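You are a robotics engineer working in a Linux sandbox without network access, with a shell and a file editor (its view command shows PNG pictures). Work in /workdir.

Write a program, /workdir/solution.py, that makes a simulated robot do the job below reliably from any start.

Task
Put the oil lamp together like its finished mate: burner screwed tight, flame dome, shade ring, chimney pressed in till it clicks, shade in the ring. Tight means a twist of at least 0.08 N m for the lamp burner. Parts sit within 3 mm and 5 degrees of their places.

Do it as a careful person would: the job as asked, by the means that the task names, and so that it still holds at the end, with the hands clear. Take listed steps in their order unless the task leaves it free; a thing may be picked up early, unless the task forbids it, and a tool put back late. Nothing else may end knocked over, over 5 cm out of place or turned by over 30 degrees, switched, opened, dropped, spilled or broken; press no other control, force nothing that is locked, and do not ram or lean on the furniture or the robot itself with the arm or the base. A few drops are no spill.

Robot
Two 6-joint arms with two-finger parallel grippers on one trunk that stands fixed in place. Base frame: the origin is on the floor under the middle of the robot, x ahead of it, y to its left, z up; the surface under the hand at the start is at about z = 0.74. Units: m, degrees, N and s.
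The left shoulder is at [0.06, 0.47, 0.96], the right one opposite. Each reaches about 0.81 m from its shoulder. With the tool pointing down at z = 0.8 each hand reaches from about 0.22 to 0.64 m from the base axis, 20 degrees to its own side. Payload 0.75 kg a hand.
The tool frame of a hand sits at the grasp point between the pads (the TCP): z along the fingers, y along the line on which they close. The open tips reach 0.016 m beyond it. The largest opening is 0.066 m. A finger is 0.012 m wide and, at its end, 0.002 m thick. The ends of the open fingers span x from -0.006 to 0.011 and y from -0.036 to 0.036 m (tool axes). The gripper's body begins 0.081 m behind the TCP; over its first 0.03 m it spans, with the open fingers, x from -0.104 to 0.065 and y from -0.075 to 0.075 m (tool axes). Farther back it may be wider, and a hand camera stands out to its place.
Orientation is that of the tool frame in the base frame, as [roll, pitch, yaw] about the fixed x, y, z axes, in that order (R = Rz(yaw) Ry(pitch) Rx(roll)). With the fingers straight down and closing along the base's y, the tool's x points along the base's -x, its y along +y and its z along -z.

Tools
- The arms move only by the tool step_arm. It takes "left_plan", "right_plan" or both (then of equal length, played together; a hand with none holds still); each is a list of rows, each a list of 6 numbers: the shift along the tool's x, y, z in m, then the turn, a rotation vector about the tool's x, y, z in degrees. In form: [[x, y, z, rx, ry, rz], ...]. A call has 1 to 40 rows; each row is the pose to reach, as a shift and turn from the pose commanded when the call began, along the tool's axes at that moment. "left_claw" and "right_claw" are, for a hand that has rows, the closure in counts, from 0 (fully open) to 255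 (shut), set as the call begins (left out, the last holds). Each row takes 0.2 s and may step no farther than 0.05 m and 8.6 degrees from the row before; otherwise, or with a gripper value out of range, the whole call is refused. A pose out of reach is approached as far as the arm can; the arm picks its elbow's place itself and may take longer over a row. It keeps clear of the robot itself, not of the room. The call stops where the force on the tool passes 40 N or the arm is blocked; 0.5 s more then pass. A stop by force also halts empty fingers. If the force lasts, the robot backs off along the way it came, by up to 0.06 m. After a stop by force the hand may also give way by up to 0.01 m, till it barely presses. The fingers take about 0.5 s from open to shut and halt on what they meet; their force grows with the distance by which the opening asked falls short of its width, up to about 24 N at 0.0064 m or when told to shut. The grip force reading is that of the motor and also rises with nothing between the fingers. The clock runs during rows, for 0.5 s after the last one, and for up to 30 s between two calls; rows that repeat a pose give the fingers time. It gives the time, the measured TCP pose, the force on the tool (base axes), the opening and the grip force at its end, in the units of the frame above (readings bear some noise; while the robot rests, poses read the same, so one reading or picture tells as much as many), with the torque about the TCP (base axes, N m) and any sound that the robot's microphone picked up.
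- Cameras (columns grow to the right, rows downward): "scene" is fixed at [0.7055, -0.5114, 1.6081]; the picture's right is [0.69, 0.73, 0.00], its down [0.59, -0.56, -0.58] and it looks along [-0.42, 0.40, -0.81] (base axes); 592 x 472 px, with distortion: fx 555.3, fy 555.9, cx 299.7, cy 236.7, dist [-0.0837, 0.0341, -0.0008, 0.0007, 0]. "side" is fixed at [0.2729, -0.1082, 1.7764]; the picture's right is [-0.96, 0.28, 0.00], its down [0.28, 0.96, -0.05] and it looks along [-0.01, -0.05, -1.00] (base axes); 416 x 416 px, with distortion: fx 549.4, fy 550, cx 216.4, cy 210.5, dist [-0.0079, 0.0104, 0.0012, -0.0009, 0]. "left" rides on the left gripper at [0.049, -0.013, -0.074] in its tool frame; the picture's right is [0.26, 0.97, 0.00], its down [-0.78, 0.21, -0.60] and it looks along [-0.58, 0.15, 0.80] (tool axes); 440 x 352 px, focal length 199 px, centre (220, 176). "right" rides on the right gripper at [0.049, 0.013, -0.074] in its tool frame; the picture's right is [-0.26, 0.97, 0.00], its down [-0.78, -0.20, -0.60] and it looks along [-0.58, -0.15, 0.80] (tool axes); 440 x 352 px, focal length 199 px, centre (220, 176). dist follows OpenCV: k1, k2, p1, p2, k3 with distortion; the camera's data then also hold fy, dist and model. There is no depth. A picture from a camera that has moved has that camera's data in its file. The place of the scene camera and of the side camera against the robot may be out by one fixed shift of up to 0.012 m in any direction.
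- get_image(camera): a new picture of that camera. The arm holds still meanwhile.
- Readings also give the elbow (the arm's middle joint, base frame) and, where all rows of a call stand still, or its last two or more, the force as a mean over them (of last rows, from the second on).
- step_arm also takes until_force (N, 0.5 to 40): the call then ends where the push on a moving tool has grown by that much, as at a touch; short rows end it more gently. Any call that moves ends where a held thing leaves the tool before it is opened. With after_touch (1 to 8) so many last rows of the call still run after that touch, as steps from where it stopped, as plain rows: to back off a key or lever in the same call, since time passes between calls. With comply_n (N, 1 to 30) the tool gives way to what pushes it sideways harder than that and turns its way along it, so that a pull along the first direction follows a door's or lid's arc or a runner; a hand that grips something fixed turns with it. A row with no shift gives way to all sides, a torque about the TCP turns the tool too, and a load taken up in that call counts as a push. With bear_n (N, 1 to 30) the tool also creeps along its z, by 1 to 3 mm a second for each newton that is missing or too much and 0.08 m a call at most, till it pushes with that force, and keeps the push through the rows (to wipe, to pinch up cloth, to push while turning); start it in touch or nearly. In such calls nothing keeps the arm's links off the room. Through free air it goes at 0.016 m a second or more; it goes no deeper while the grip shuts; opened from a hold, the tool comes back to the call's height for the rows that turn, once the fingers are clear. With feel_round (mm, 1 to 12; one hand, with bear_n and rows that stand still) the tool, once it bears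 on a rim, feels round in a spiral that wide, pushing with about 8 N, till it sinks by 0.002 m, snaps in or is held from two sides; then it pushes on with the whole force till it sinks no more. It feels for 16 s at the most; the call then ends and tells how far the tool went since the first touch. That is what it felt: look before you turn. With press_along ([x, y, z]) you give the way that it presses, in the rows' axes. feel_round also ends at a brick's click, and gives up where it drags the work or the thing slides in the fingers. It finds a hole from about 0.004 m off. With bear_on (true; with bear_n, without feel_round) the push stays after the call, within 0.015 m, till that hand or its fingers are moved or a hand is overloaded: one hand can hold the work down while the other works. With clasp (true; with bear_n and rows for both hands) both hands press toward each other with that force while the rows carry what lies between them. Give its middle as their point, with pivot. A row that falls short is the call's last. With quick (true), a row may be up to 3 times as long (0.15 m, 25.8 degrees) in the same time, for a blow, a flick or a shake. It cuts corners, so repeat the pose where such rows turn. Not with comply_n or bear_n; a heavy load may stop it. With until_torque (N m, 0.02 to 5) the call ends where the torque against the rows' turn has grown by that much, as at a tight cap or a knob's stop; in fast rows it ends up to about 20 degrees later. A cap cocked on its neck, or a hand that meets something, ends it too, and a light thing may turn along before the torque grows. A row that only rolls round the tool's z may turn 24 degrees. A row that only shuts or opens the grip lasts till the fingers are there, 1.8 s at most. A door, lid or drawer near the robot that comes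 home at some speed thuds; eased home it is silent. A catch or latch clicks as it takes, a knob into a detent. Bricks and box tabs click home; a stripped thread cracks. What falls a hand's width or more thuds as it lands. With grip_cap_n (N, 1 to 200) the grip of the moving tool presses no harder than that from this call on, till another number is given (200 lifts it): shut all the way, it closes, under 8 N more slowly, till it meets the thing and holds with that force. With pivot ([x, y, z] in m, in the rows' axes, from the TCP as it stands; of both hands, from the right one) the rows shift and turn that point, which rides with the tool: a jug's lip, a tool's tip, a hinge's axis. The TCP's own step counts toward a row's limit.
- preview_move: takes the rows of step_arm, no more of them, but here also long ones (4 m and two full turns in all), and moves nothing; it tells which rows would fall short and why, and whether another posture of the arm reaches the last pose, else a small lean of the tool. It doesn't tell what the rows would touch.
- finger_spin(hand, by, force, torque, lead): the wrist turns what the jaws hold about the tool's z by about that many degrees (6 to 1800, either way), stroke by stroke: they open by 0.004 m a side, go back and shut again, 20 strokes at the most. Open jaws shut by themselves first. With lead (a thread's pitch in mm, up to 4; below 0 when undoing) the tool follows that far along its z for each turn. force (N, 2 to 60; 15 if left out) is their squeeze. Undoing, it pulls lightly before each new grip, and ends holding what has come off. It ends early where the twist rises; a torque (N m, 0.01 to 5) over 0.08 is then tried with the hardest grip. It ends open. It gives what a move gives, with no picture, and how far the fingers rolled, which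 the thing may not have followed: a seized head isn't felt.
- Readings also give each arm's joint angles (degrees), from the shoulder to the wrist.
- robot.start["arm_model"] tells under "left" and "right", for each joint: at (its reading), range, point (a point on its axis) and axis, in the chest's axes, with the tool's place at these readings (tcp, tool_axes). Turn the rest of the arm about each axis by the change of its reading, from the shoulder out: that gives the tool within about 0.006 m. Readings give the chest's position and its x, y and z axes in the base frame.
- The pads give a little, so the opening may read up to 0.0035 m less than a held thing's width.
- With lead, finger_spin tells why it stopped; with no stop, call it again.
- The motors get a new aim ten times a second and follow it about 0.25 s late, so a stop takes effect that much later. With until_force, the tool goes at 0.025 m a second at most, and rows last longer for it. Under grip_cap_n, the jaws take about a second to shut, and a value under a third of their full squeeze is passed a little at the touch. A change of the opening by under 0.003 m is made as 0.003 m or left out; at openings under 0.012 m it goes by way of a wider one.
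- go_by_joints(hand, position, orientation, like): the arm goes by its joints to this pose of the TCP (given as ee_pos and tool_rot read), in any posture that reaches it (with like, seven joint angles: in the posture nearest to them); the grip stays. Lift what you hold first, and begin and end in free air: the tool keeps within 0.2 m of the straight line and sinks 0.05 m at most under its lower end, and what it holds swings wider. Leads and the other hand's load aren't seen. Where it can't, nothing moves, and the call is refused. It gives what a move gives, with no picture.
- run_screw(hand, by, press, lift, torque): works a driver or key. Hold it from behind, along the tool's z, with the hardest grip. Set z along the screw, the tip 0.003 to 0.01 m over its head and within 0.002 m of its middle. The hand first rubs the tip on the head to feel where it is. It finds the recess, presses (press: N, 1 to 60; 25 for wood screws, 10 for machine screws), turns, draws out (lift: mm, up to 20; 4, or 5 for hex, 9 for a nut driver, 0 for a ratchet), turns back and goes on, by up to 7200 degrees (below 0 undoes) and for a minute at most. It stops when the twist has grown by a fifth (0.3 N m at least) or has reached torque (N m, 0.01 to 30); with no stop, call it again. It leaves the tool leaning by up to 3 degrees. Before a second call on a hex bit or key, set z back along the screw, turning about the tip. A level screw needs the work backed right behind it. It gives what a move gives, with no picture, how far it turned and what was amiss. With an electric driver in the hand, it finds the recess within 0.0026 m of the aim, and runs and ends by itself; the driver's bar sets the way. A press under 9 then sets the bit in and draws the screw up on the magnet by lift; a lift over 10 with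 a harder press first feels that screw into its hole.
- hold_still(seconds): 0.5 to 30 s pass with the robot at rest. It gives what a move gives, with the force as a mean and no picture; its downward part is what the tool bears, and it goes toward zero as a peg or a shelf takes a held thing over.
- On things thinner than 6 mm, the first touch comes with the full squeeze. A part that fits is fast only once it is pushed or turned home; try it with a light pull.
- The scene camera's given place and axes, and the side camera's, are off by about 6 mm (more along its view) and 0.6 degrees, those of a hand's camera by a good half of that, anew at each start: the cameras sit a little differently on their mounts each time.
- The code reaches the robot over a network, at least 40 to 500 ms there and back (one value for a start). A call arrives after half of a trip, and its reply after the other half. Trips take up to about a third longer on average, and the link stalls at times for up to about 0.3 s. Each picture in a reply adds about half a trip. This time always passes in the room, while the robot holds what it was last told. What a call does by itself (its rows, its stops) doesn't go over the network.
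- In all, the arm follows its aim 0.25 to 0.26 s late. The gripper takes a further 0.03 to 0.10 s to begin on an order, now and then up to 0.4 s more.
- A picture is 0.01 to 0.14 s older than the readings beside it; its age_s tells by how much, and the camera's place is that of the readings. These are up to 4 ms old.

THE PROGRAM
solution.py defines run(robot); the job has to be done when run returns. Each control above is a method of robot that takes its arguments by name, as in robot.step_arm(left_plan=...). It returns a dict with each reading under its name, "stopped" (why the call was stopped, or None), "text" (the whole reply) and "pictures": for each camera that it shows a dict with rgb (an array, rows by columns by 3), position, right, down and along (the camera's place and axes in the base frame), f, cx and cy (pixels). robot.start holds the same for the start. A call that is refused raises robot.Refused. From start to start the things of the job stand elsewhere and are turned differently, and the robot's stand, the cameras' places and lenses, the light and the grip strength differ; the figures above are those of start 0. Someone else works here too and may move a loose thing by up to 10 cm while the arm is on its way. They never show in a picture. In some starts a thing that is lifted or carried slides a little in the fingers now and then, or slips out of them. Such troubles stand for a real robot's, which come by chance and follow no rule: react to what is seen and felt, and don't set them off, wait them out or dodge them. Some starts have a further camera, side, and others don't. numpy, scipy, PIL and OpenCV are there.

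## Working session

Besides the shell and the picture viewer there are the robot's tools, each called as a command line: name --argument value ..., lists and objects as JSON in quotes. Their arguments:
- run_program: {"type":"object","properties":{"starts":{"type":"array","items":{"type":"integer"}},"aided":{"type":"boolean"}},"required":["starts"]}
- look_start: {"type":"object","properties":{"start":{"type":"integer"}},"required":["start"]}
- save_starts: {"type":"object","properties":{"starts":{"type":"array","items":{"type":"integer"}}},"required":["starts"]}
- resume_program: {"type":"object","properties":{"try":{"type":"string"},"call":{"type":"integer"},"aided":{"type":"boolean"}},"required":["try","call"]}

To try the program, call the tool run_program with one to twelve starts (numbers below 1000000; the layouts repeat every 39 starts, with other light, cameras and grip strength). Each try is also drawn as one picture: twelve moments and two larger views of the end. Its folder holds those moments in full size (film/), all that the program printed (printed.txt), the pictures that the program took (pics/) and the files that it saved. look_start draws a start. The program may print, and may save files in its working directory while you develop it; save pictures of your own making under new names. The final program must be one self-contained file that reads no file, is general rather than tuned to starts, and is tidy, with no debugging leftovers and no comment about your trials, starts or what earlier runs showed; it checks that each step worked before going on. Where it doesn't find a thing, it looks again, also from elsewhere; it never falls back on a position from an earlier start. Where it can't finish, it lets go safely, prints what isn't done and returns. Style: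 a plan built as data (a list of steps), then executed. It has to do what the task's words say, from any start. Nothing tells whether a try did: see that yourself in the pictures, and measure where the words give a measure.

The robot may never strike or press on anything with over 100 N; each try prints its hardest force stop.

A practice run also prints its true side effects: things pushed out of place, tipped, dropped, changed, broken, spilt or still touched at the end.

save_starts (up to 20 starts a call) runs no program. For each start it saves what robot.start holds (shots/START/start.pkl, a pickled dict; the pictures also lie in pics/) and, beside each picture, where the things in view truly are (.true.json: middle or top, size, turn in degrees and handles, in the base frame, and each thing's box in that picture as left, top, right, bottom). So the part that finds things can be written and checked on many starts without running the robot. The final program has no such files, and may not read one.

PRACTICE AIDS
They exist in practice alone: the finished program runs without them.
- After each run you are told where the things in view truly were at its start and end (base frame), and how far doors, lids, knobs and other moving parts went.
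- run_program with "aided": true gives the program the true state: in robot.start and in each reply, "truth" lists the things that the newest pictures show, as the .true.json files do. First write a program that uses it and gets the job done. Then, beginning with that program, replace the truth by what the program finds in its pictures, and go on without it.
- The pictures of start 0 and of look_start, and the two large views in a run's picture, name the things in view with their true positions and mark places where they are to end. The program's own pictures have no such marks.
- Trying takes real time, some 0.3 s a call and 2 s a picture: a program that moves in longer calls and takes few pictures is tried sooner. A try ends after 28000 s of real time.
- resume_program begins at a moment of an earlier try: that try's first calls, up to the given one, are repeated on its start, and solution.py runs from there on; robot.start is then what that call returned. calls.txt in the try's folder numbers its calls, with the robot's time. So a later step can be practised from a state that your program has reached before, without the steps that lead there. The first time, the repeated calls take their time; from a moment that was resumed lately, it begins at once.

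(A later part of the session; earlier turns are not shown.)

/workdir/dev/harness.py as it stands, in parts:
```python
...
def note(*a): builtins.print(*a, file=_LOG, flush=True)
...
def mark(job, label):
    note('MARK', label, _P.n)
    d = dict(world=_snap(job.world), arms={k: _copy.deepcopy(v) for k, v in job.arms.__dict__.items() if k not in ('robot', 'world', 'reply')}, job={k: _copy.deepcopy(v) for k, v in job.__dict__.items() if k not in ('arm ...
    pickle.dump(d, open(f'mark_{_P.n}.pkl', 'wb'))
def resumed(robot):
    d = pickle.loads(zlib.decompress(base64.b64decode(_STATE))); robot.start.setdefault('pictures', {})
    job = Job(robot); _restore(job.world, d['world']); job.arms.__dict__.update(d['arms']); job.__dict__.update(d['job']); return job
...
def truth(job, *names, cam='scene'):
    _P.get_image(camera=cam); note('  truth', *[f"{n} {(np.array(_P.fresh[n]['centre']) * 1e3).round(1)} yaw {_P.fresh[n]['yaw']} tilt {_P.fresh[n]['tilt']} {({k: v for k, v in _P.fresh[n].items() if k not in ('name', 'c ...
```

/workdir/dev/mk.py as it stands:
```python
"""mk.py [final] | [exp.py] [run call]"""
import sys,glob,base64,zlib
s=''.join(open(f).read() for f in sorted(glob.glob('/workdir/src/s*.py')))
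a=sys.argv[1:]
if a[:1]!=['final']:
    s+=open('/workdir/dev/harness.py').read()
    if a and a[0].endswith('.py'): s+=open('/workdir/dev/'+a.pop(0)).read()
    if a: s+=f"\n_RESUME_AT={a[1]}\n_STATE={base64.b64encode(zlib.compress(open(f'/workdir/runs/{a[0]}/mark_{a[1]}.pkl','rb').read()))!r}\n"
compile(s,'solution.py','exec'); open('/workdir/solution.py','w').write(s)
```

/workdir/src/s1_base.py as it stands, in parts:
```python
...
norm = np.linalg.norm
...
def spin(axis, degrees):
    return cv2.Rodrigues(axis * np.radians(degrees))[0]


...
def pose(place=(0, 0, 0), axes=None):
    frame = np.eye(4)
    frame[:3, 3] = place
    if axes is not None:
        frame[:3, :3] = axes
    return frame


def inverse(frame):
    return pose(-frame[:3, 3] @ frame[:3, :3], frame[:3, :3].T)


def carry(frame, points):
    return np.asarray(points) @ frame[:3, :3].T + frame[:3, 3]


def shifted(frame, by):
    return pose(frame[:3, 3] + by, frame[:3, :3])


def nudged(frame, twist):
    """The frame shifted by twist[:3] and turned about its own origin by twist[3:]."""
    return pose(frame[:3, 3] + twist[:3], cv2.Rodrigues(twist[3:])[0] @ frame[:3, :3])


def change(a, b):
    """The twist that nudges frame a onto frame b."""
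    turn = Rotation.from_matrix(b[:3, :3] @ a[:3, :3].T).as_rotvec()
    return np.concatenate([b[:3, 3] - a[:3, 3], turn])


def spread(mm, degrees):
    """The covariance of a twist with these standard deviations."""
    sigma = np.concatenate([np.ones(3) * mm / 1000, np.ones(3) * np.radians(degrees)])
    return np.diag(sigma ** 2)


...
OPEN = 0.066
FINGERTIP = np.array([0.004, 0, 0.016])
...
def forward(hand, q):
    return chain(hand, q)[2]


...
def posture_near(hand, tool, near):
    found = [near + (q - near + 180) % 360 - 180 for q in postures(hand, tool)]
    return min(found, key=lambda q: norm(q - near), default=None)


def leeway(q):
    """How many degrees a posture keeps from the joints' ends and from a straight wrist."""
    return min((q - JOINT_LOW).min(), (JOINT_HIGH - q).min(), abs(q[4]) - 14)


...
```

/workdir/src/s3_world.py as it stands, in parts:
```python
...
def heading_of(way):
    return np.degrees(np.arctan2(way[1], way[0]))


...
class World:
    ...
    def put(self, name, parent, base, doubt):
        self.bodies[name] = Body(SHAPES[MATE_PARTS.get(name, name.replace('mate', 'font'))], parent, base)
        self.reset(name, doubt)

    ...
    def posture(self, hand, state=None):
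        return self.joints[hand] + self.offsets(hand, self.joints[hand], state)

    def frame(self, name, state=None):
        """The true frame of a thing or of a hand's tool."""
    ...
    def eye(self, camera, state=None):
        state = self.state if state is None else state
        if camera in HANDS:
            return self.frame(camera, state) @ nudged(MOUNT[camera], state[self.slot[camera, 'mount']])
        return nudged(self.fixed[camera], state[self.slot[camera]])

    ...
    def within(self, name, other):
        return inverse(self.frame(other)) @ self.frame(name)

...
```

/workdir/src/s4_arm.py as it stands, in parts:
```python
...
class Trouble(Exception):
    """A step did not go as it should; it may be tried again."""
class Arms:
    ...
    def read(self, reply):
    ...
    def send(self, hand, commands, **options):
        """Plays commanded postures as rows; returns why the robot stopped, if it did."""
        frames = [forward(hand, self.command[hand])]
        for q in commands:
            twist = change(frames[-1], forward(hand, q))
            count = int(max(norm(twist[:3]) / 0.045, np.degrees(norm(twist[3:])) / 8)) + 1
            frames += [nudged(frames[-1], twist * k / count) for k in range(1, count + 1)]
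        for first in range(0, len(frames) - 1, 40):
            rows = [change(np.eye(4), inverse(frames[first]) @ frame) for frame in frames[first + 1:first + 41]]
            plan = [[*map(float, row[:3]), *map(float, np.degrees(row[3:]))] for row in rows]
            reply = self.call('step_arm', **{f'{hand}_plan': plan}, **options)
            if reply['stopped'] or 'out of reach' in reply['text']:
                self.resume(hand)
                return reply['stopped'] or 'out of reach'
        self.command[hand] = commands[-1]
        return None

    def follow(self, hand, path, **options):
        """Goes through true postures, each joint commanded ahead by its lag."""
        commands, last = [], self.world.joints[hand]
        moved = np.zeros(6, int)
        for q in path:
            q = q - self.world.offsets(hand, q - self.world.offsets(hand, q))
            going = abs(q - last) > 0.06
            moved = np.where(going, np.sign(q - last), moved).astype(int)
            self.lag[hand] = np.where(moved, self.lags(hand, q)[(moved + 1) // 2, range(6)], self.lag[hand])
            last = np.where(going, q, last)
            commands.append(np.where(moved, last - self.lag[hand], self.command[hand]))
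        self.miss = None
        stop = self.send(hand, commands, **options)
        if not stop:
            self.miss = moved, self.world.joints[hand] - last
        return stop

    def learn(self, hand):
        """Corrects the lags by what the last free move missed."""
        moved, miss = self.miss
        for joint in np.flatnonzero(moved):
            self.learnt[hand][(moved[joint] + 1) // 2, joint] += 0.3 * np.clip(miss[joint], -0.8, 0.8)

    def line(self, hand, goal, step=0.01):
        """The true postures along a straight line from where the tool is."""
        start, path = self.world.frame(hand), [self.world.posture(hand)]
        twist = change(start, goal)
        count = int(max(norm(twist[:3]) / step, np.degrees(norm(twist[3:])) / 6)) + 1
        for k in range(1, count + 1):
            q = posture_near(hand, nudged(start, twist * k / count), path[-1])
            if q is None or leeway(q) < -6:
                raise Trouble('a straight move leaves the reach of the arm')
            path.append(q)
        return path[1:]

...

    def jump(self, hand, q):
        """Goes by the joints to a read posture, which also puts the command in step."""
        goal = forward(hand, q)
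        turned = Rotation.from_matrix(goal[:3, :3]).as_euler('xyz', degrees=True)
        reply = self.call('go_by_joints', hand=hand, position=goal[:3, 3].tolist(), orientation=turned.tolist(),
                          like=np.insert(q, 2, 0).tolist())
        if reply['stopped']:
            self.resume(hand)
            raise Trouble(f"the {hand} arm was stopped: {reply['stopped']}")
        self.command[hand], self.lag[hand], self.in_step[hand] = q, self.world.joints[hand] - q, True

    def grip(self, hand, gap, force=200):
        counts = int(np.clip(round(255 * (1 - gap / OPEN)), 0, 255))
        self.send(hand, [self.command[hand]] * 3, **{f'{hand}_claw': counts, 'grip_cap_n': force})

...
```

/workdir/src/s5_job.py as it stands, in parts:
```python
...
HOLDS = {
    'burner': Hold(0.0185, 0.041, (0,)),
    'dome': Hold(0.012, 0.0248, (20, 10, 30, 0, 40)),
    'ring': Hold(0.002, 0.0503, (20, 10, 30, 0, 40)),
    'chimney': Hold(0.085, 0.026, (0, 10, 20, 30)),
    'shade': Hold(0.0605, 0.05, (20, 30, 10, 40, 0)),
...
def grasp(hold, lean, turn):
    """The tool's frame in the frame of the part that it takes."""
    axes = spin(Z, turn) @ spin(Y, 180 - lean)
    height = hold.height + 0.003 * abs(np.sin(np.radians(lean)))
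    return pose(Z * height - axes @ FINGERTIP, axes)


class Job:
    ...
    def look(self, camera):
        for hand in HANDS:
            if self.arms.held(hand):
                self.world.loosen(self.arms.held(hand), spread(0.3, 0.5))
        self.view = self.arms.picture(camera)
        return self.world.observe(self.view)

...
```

```bash
cd /workdir; python3 - <<'E'
s=open('src/s4_arm.py').read()
a=s.index('    def line(self'); b=s.index('    def jump(self')
s=s[:a]+'''    def line(self, hand, *goals, step=0.015):
        """The true postures along straight lines from where the tool is, with a slow end."""
        start, path = self.world.frame(hand), [self.world.posture(hand)]
        for goal in goals:
            twist = change(start, goal)
            length = max(norm(twist[:3]), np.degrees(norm(twist[3:])) * step / 6, 1e-6)
            shares = np.linspace(0, 1, int(length / step) + 2)[1:]
            if goal is goals[-1] and length * shares[0] > 0.004:
                shares = np.insert(shares, -1, 1 - 0.0015 / length)
            for share in shares:
                q = posture_near(hand, nudged(start, twist * share), path[-1])
                if q is None or leeway(q) < -6:
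                    raise Trouble('a straight move leaves the reach of the arm')
                path.append(q)
            start = goal
        return path[1:]

    def free_move(self, hand, path):
        """Follows a path through free air, and corrects the lags by what the move missed."""
        stop = self.follow(hand, path)
        if stop:
            raise Trouble(f'the {hand} arm was stopped: {stop}')
        moved, miss = self.miss
        for joint in np.flatnonzero(moved):
            self.learnt[hand][(moved[joint] + 1) // 2, joint] += 0.25 * np.clip(miss[joint], -0.6, 0.6)

    def slide(self, hand, *goals):
        self.free_move(hand, self.line(hand, *goals))

    def settle(self, hand, goal, point, within=0.0007, height=0.002):
        """Brings a point of the tool to its place in the goal, within so much sideways and in height.

        The shoulder and the elbow have the most play, so the tool always comes from above, and the
        last bit sideways is made up by the base and the wrist."""
        for _ in range(9):
            now = self.world.frame(hand)
            off, turn = carry(goal, point) - carry(now, point), change(now, goal)[3:]
            aside, askew = norm(off[:2]), np.degrees(norm(turn))
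            if aside < within and abs(off[2]) < height and askew < 1.5:
                return True
            if off[2] < -0.005:
                self.slide(hand, shifted(goal, Z * min(height, 0.001)))
            elif off[2] > height or aside > 0.004 or askew > 1.5:
                self.slide(hand, shifted(goal, Z * 0.007), shifted(goal, Z * min(height, 0.001)))
            elif off[2] < -height:
                self.slide(hand, shifted(now, off * [1, 1, 0.8] if aside > within else Z * off[2] * 0.8))
            else:
                self.trim(hand, point, off, turn)
        return False

    def trim(self, hand, point, off, turn):
        q, now = self.world.posture(hand), self.world.frame(hand) @ pose(point)
        weights = np.array([1, 1, 0.2, 0.04, 0.04, 0.02])
        slopes = np.array([change(now, forward(hand, q + e * 0.01) @ pose(point)) * 100 * weights
                           for e in np.eye(6)]).T
        wanted, options = np.concatenate([off, turn]) * weights, []
        for joints in ([0], [3], [4], [2], [0, 4], [3, 4], [0, 3], [0, 2]):
            steps = np.zeros(6)
            steps[joints] = np.linalg.lstsq(slopes[:, joints], wanted, rcond=None)[0]
            play = sum(norm(slopes[:, j]) ** 2 * (0.3 if j == 2 else 0.08) ** 2 for j in joints)
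            options.append((norm(slopes @ steps - wanted) ** 2 + play + 1e-7 * norm(steps) ** 2, steps))
        self.free_move(hand, [q + min(options, key=lambda option: option[0])[1]])

'''+s[b:]
a=s.index('    def learn(self'); b=s.index('    def line(self')
s=s[:a]+s[b:]
s=s.replace("going = abs(q - last) > 0.06","going = abs(q - last) > 0.04")
s=s.replace("""            count = int(max(norm(twist[:3]) / 0.045, np.degrees(norm(twist[3:])) / 8)) + 1
""","""            roll = norm(twist[:3]) < 1e-6 and norm(np.cross(twist[3:], frames[-1][:3, 2])) < 1e-6
            count = int(max(norm(twist[:3]) / 0.045, np.degrees(norm(twist[3:])) / (22 if roll else 8))) + 1
""")
open('src/s4_arm.py','w').write(s)
E
cat > dev/last.sh <<'E'
#!/bin/bash
d=${2:-$(ls -d /workdir/runs/* | tail -1)}
awk '/^  est/{printf " |%s", $0; next} /^  truth/{printf " |%s", $0; next} {printf "\n%s", $0}' $d/log.txt | sed "s/  */ /g; s/step //; s/truth //; s/\[ /[/g; s/, 'grip_cap_n': 200//" | cut -c1-${1:-250}
E
cat > dev/e2.py <<'E'
def experiment(robot):
    job=resumed(robot); a,w=job.arms,job.world; h='right'
    def rep(): note('  est',(w.joints[h]-a.command[h])[5].round(2)); truth(job,'burner','font')
    def twist(deg,P,step=6,**k):
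        c=forward(h,a.command[h]); qs=[a.command[h]]
        for t in np.linspace(0,deg,int(abs(deg)/step)+1)[1:]: qs.append(posture_near(h,c@P@pose(axes=spin(Z,t))@inverse(P),qs[-1]))
        return a.send(h,qs[1:],**k)
    P=pose([w.within('burner',h)[0,3],0,0])
    a.follow(h,a.line(h,shifted(w.frame(h),-Z*0.008),step=0.004)); twist(300,P,7.8); rep()
    a.grip(h,OPEN); w.put('burner','font',pose(Z*0.0904),spread([.5,.5,1],.5))
    a.slide(h,shifted(w.frame(h),Z*0.015))
    a.send(h,list(np.linspace(a.command[h],np.r_[a.command[h][:5],-155],16)[1:])); job.look(h)
    turn=heading_of(w.within(h,'burner')[:3,1])-90; g=grasp(HOLDS['burner'],0,turn)
    for up in (0.006,0.004,0.002,0):
        a.settle(h,shifted(w.frame('burner')@g,Z*up),FINGERTIP,0.001,0.001); a.grip(h,0,5); note('tip height',carry(w.within(h,'burner'),FINGERTIP)*1e3); a.grip(h,OPEN)
    job.look(h); a.settle(h,w.frame('burner')@g,FINGERTIP,0.001,0.001)
    a.grip(h,0); rep(); mark(job,'regrip')
    P=pose([w.within('burner',h)[0,3],0,0])
    a.follow(h,a.line(h,shifted(w.frame(h),-Z*0.008),step=0.004))
    for k in range(14):
        twist(20,P,5); rep()
E
python3 dev/mk.py e2.py 012_start0 96
```

```text
(no output)
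```

resume_program --try "012_start0" --call 96 --aided true

```text
start 0: the program ran to its end; ended at 199 s after 52 calls; force stops 0; side effects: nl burner is still touched; picture: runs/013_start0/film.png
truly, at the start (base frame, m): china lamp font middle [0.447, -0.204, 0.788], turned -74.0 degrees; flame dome middle [0.402, -0.116, 0.753], turned 82.0 degrees; shade ring middle [0.505, -0.012, 0.744], turned -53.0 degrees; lamp shade middle [0.465, -0.384, 0.774], turned -4.0 degrees; lamp burner middle [0.283, -0.115, 0.76], turned -24.0 degrees; lamp chimney middle [0.278, -0.407, 0.76], turned 40.0 degrees; cracked idler wheel middle [0.398, 0.245, 0.745], turned -90.0 degrees; new idler wheel middle [0.308, 0.25, 0.745], turned -90.0 degrees; green scrap tray middle [0.513, 0.225, 0.751], turned -90.0 degrees; finished oil lamp middle [0.698, -0.12, 0.851], turned -120.0 degrees; tent card middle [0.678, 0.0, 0.765], turned -90.0 degrees
truly, at the end (base frame, m): china lamp font middle [0.446, -0.201, 0.788], turned -74.0 degrees; flame dome middle [0.402, -0.116, 0.753], turned 82.0 degrees; shade ring middle [0.505, -0.012, 0.744], turned -53.0 degrees; lamp shade middle [0.465, -0.384, 0.774], turned -4.0 degrees; lamp burner middle [0.451, -0.2, 0.849], turned 9.0 degrees; lamp chimney middle [0.278, -0.407, 0.76], turned 40.0 degrees; finished oil lamp middle [0.698, -0.12, 0.851], turned -120.0 degrees; portable record player middle [0.428, 0.44, 0.796], turned -90.0 degrees; tent card middle [0.678, 0.0, 0.765], turned -90.0 degrees; turntable platter middle [0.368, 0.668, 0.76], turned -90.0 degrees; new idler wheel middle [0.308, 0.25, 0.745], turned -90.0 degrees; cracked idler wheel middle [0.398, 0.245, 0.745],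 turned -90.0 degrees
```

```bash
cd /workdir; dev/last.sh 220 | sed 's/tilt 0 ;//g'
```

```text
#97 127.9s r n=3 [442.3 -204.8 862.5] gap 46.3 F [0.0, 0.4, 13.8] [-0.3, 0.13, -0.02] 
#98 136.2s r n=38 [445.6 -207.8 859.4] gap 46.0 F [1.7, 0.6, 12.9] [-0.01, 0.29, 0.01] | est -0.42 | burner [446. -202.1 850. ] yaw -78.0  font [446. -202. 788.] yaw -74.0 
#100 139.0s r n=3 {'right_claw': 0} [444.6 -207.5 859.4] gap 66.0 F [-5.3, -3.1, -0.9] [0.09, -0.26, 0.03] 
#101 140.3s r n=3 [445.3 -207. 874.6] gap 66.0 F [1.4, 0.8, -5.6] [0.13, -0.24, 0.01] 
#102 144.0s r n=15 [446.8 -206.3 877.7] gap 66.0 F [10.0, 5.9, -3.5] [-0.16, 0.19, 0.01] 
#103 look right sh:0.88/0.3/1 fo:0.89/0.8/2 ri:0.79/0.4/3 bu:0.76/1.0/3 do:1.00/0.8/0 | err fo[2.1 -3.1 0. ] do[2.7 -2.5 0.5] ri[2.6 -2.1 0.5] sh[3.1 -2.3 0.5] bu[2. -2.6 0.3]t0.4/0
#104 145.7s r n=2 [442. -204.8 872.6] gap 66.0 F [11.2, 7.6, -2.9] [-0.06, 0.26, 0.0] 
#105 146.6s r n=1 [441.7 -205.5 868.9] gap 66.0 F [-2.1, -2.2, 3.0] [-0.16, 0.02, 0.01] 
#106 148.0s r n=3 [442.4 -204.4 871.4] gap 66.0 F [2.3, 0.0, 2.9] [-0.11, 0.26, -0.02] 
 settle True [0.44 -0.22 0.47] [-0.24 0.03 -0.28] q [35. 28. 86. 0. 66. -152.]
#107 151.1s r n=3 {'right_claw': 255, 'grip_cap_n': 5} [441.8 -204.2 870.8] gap 39.8 F [-2.1, -2.5, 2.1] [0.06, -0.16, 0.04] 
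tip height [-0.35 -0.26 24.26]
#108 152.7s r n=3 {'right_claw': 0} [441.5 -204.5 869.2] gap 65.8 F [3.3, 2.6, 1.4] [-0.22, 0.17, 0.0] 
 settle True [-0.87 -0.12 0.24] [-0.27 0.24 0.05] q [35. 29. 86. 0. 66. -152.]
#109 155.6s r n=3 {'right_claw': 255, 'grip_cap_n': 5} [440.4 -204.4 869.2] gap 39.8 F [-3.4, -2.3, 0.3] [-0.17, 0.05, 0.02] 
tip height [0.02 -1.81 22.72]
#110 157.6s r n=3 {'right_claw': 0} [440.1 -204.3 869.3] gap 65.8 F [-3.9, -3.4, -0.4] [0.04, -0.22, 0.03] 
#111 158.5s r n=1 [442.6 -204.8 866.6] gap 65.8 F [-8.1, -4.8, 1.2] [-0.19, 0.09, 0.0] 
 settle True [0.46 -0.51 -0.52] [-0.48 0.61 0.08] q [34. 29. 86. 0. 66. -152.]
#112 161.6s r n=3 {'right_claw': 255, 'grip_cap_n': 5} [444.5 -204.2 866.4] gap 39.8 F [0.0, 1.6, 1.7] [-0.1, 0.23, -0.01] 
tip height [0.06 2.52 19.92]
#113 163.2s r n=3 {'right_claw': 0} [444.4 -204.1 866.3] gap 65.8 F [-0.9, -0.4, 1.4] [-0.12, 0.12, 0.04] 
#114 164.1s r n=1 [442.9 -204. 864.1] gap 65.8 F [8.2, 6.1, -4.2] [0.05, 0.03, -0.04] 
 settle True [0.85 0.34 -0.94] [-0.25 0.19 0.25] q [35. 29. 86. 0. 65. -152.]
#115 166.9s r n=3 {'right_claw': 255, 'grip_cap_n': 5} [442.9 -204.2 864.7] gap 46.8 F [5.1, 3.3, 0.1] [0.02, -0.18, 0.0] 
tip height [-0.19 1.06 18.41]
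#116 168.4s r n=3 {'right_claw': 0} [442.6 -203.8 865. ] gap 65.8 F [7.1, 5.2, -3.8] [0.0, 0.08, -0.02] 
#117 look right sh:0.87/0.3/1 fo:0.89/0.7/6 bu:0.81/1.0/2 ri:0.85/0.3/1 do:1.00/0.7/1 | err fo[2.1 -3.1 0. ] do[2.9 -2.6 0.5] ri[2.7 -2.2 0.5] sh[3.2 -2.4 0.5] bu[2.6 -2.4 0.3]t0.6/0
 settle True [0.75 0.49 0.2 ] [-0.11 -0.44 -0.56] q [35. 29. 87. 0. 65. -152.]
#118 170.4s r n=3 {'right_claw': 255} [442.8 -204.1 865.7] gap 39.3 F [5.8, 4.4, 0.0] [-0.2, -0.05, 0.02] | est 0.01 | burner [445.5 -202.2 850. ] yaw -72.0  font [446. -202. 788.] yaw -73.0 
MARK regrip 119
#120 172.2s r n=3 [443.3 -203.9 865.5] gap 39.3 F [-2.2, -1.5, 18.7] [-0.27, 0.27, 0.0] 
#121 173.7s r n=4 [443. -202.6 865.1] gap 39.3 F [-6.9, -3.6, 14.1] [-0.28, 0.29, 0.01] | est -0.43 | burner [445.1 -202. 850. ] yaw -91.0  font [446. -202. 788.] yaw -74.0 
#123 175.6s r n=4 [443.2 -201.4 865.7] gap 39.3 F [-3.7, -3.2, 14.0] [-0.29, 0.38, -0.04] | est -0.24 | burner [445.8 -201.3 850. ] yaw -111.0  font [446. -202. 788.] yaw -74.0 
#125 177.5s r n=4 [444.4 -200.7 865.3] gap 39.3 F [-9.8, -7.8, 15.1] [0.15, -0.07, -0.03] | est -0.07 | burner [445.3 -202.2 850. ] yaw -131.0  font [446. -202. 788.] yaw -74.0 
#127 179.6s r n=4 [445.2 -200.2 865.3] gap 39.3 F [-2.9, -3.0, 14.8] [-0.35, 0.83, 0.03] | est -0.25 | burner [445.4 -201.7 850. ] yaw -152.0  font [446. -202. 788.] yaw -74.0 
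#129 181.7s r n=4 [446.4 -199.9 865.2] gap 39.3 F [-8.8, -7.2, 14.3] [0.0, -0.21, 0.01] | est -0.29 | burner [445.9 -202.2 850. ] yaw -171.0  font [446. -202. 788.] yaw -74.0 
#131 183.5s r n=4 [447.5 -200.2 865. ] gap 39.3 F [-4.6, -3.7, 14.3] [-0.32, 0.14, 0.08] | est -0.68 | burner [445.9 -202. 850. ] yaw 169.0  font [446. -202. 788.] yaw -74.0 
#133 185.4s r n=4 [448.3 -200.9 865. ] gap 39.3 F [0.5, -1.1, 13.6] [-0.42, 0.15, 0.1] | est -0.5 | burner [445.3 -201.6 850. ] yaw 149.0  font [446. -202. 788.] yaw -74.0 
#135 187.3s r n=4 [449.1 -201.8 864.6] gap 39.3 F [-4.3, -3.4, 13.4] [-0.16, 0.14, 0.02] | est -0.41 | burner [446.1 -201.9 850. ] yaw 129.0  font [446. -202. 788.] yaw -74.0 
#137 189.2s r n=4 [449.9 -202.7 864.7] gap 39.3 F [-4.6, -4.8, 14.8] [-0.28, -0.04, 0.08] | est -0.63 | burner [445.6 -201.7 850. ] yaw 109.0  font [446. -202. 788.] yaw -74.0 
#139 191.1s r n=4 [449.7 -203.8 864.5] gap 39.3 F [1.6, 0.1, 16.7] [-0.23, 0.41, 0.01] | est -0.41 | burner [445.9 -201. 850. ] yaw 89.0  font [446. -201. 788.] yaw -74.0 
#141 193.0s r n=4 [449.7 -204.9 864.4] gap 39.3 F [-3.2, -3.1, 14.8] [0.1, -0.01, -0.01] | est -0.42 | burner [446.2 -201.7 850. ] yaw 69.0  font [446. -201. 788.] yaw -74.0 
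#143 194.9s r n=4 [448.9 -205.5 864.6] gap 39.3 F [-5.0, -3.6, 17.0] [0.12, 0.05, 0.07] | est -0.28 | burner [445.7 -201.8 849. ] yaw 49.0  font [446. -201. 788.] yaw -74.0 
#145 196.9s r n=4 [447.6 -206.1 864.3] gap 39.3 F [-9.1, -7.4, 11.7] [0.21, -0.17, 0.06] | est -0.62 | burner [445.6 -201.4 849. ] yaw 29.0  font [446. -201. 788.] yaw -74.0 
#147 198.7s r n=4 [446.5 -206.2 864.2] gap 39.3 F [1.0, -0.7, 15.3] [-0.2, 0.34, 0.07] | est -0.65 | burner [446.1 -200.8 849. ] yaw 9.0  font [446. -201. 788.] yaw -74.0 
real 98 cpu 1
```

```bash
cd /workdir; ls; wc -l src/*.py dev/*.py; cat src/s1_base.py
```

```text
dev
out
pics
runs
shots
solution.py
src
start0
   157 src/s1_base.py
   294 src/s2_vision.py
   336 src/s3_world.py
   261 src/s4_arm.py
   119 src/s5_job.py
    57 dev/ba.py
    33 dev/base0.py
    25 dev/cal0.py
    90 dev/cal1.py
     5 dev/e1.py
    21 dev/e2.py
    15 dev/err.py
    24 dev/err2.py
    22 dev/ex1.py
    31 dev/ex2.py
    41 dev/fing.py
    44 dev/fing2.py
    35 dev/fric.py
    12 dev/grid.py
    78 dev/harness.py
    23 dev/kin0.py
     6 dev/ld.py
    54 dev/lib0.py
     9 dev/mk.py
    16 dev/mont.py
    36 dev/rl.py
    19 dev/t_start.py
     7 dev/tr.py
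    88 dev/v0.py
    10 dev/viz.py
    10 dev/zo.py
  1978 total
"""Puts an oil lamp together: burner, flame dome, shade ring, chimney and shade.

The parts are solids of revolution whose outlines are fitted in the pictures. One Kalman filter
holds their poses together with the errors of the arms and cameras, so that every picture also
calibrates the robot. PLAN, at the end of the file, lists the steps; run() works through it.
Lengths are in m and angles in degrees, but for twists (rad) and the drawn profiles (mm).
"""
import itertools
from dataclasses import dataclass, field, replace

import cv2
import numpy as np
from scipy.spatial.transform import Rotation

TABLE = 0.74
HANDS = ('left', 'right')
X, Y, Z = np.eye(3)
norm = np.linalg.norm


# ---------------------------------------------------------------- geometry

def unit(v):
    return v / np.maximum(norm(v, axis=-1, keepdims=True), 1e-12)


def ramp(x, low, high):
    return np.clip((x - low) / (high - low), 0, 1)


def spin(axis, degrees):
    return cv2.Rodrigues(axis * np.radians(degrees))[0]


def angle(a, b):
    return np.degrees(np.arccos(np.clip(unit(a) @ unit(b), -1, 1)))


def pose(place=(0, 0, 0), axes=None):
    frame = np.eye(4)
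    frame[:3, 3] = place
    if axes is not None:
        frame[:3, :3] = axes
    return frame


def inverse(frame):
    return pose(-frame[:3, 3] @ frame[:3, :3], frame[:3, :3].T)


def carry(frame, points):
    return np.asarray(points) @ frame[:3, :3].T + frame[:3, 3]


def shifted(frame, by):
    return pose(frame[:3, 3] + by, frame[:3, :3])


def nudged(frame, twist):
    """The frame shifted by twist[:3] and turned about its own origin by twist[3:]."""
    return pose(frame[:3, 3] + twist[:3], cv2.Rodrigues(twist[3:])[0] @ frame[:3, :3])


def change(a, b):
    """The twist that nudges frame a onto frame b."""
    turn = Rotation.from_matrix(b[:3, :3] @ a[:3, :3].T).as_rotvec()
    return np.concatenate([b[:3, 3] - a[:3, 3], turn])


def spread(mm, degrees):
    """The covariance of a twist with these standard deviations."""
    sigma = np.concatenate([np.ones(3) * mm / 1000, np.ones(3) * np.radians(degrees)])
    return np.diag(sigma ** 2)


# ---------------------------------------------------------------- the arms' build

SHOULDER = {'left': np.array([0.06, 0.47, 0.96]), 'right': np.array([0.06, -0.47, 0.96])}
MIRROR = {'left': -1, 'right': 1}
UPPER_ARM, FOREARM, WRIST_TO_TCP = np.array([0.05955, 0, 0.3]), 0.3, 0.1997
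JOINT_LOW = np.array([-40, -95, 16, -165, -100, -168])
JOINT_HIGH = np.array([125, 66, 172, 165, 121, 168])
OPEN = 0.066
FINGERTIP = np.array([0.004, 0, 0.016])
# Cuts through a finger: z, least x, most x, outer face (mm from the pad).
FINGER = np.array([[16, -0.8, 8.8, 2.7], [-20, -13.4, 16.3, 17.5], [-45, -20, 23, 29],
                   [-75, -20, 23, 28]]) / 1000


def chain(hand, q):
    """The elbow, the wrist and the tool's frame at joint angles q."""
    side = MIRROR[hand]
    axes = spin(Z, side * q[0]) @ spin(Y, q[1])
    elbow = SHOULDER[hand] + axes @ UPPER_ARM
    axes = axes @ spin(Y, q[2] - 90)
    wrist = elbow + axes[:, 0] * FOREARM
    axes = axes @ spin(X, side * q[3]) @ spin(Y, q[4]) @ spin(X, side * q[5]) @ spin(Y, 90)
    return elbow, wrist, pose(wrist + axes[:, 2] * WRIST_TO_TCP, axes)


def forward(hand, q):
    return chain(hand, q)[2]


def postures(hand, tool):
    """The joint angles, for both ways of the wrist, that put the tool at this frame."""
    side, upper = MIRROR[hand], norm(UPPER_ARM)
    wrist = tool[:3, 3] - tool[:3, 2] * WRIST_TO_TCP - SHOULDER[hand]
    far = norm(wrist)
    if not 0.05 < far < upper + FOREARM:
        return []
    swing, rise, crook, lean, bend = np.degrees([
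        np.arctan2(wrist[1], wrist[0]), np.arcsin(wrist[2] / far),
        np.arctan2(UPPER_ARM[0], UPPER_ARM[2]),
        np.arccos((upper ** 2 + far ** 2 - FOREARM ** 2) / (2 * upper * far)),
        np.arccos((upper ** 2 + FOREARM ** 2 - far ** 2) / (2 * upper * FOREARM))])
    q2, q3 = 90 - rise - lean - crook, 180 - bend + crook
    m = (spin(Z, swing) @ spin(Y, q2 + q3 - 90)).T @ tool[:3, :3] @ spin(Y, -90)
    found = []
    for way in (1, -1):
        q4, q5, q6 = np.degrees([np.arctan2(way * m[1, 0], -way * m[2, 0]),
                                 way * np.arccos(np.clip(m[0, 0], -1, 1)),
                                 np.arctan2(way * m[0, 1], way * m[0, 2])])
        found.append(np.array([side * swing, q2, q3, side * q4, q5, side * q6]))
    return found


def posture_near(hand, tool, near):
    found = [near + (q - near + 180) % 360 - 180 for q in postures(hand, tool)]
    return min(found, key=lambda q: norm(q - near), default=None)


def leeway(q):
    """How many degrees a posture keeps from the joints' ends and from a straight wrist."""
    return min((q - JOINT_LOW).min(), (JOINT_HIGH - q).min(), abs(q[4]) - 14)


def box_points(x, y, z, step=0.016):
    ticks = [np.linspace(a, b, int((b - a) / step) + 2) for a, b in (x, y, z)]
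    points = np.stack(np.meshgrid(*ticks), -1).reshape(-1, 3)
    return points[((points == points.min(0)) | (points == points.max(0))).any(1)]


GRIPPER_BOXES = [((-0.03, 0.035), (-0.075, 0.075), (-0.125, -0.078)),
                 ((0.03, 0.085), (-0.036, 0.036), (-0.125, -0.06)),
                 ((-0.104, -0.03), (-0.03, 0.03), (-0.135, -0.085)),
                 ((-0.036, 0.036), (-0.036, 0.036), (-0.235, -0.125))]
GRIPPER = np.vstack([box_points(*box) for box in GRIPPER_BOXES])


def finger_cuts(gap, heights):
    """The corners of both fingers at these heights along the tool: [finger, cut, corner, xyz]."""
    low, high, outer = (np.interp(-heights, -FINGER[:, 0], FINGER[:, k]) for k in (1, 2, 3))
    corners = np.stack([np.stack([x, gap / 2 + y * outer, heights], -1)
                        for x in (low, high) for y in (0, 1)], 1)
    return np.stack([corners, corners * [1, -1, 1]])
```

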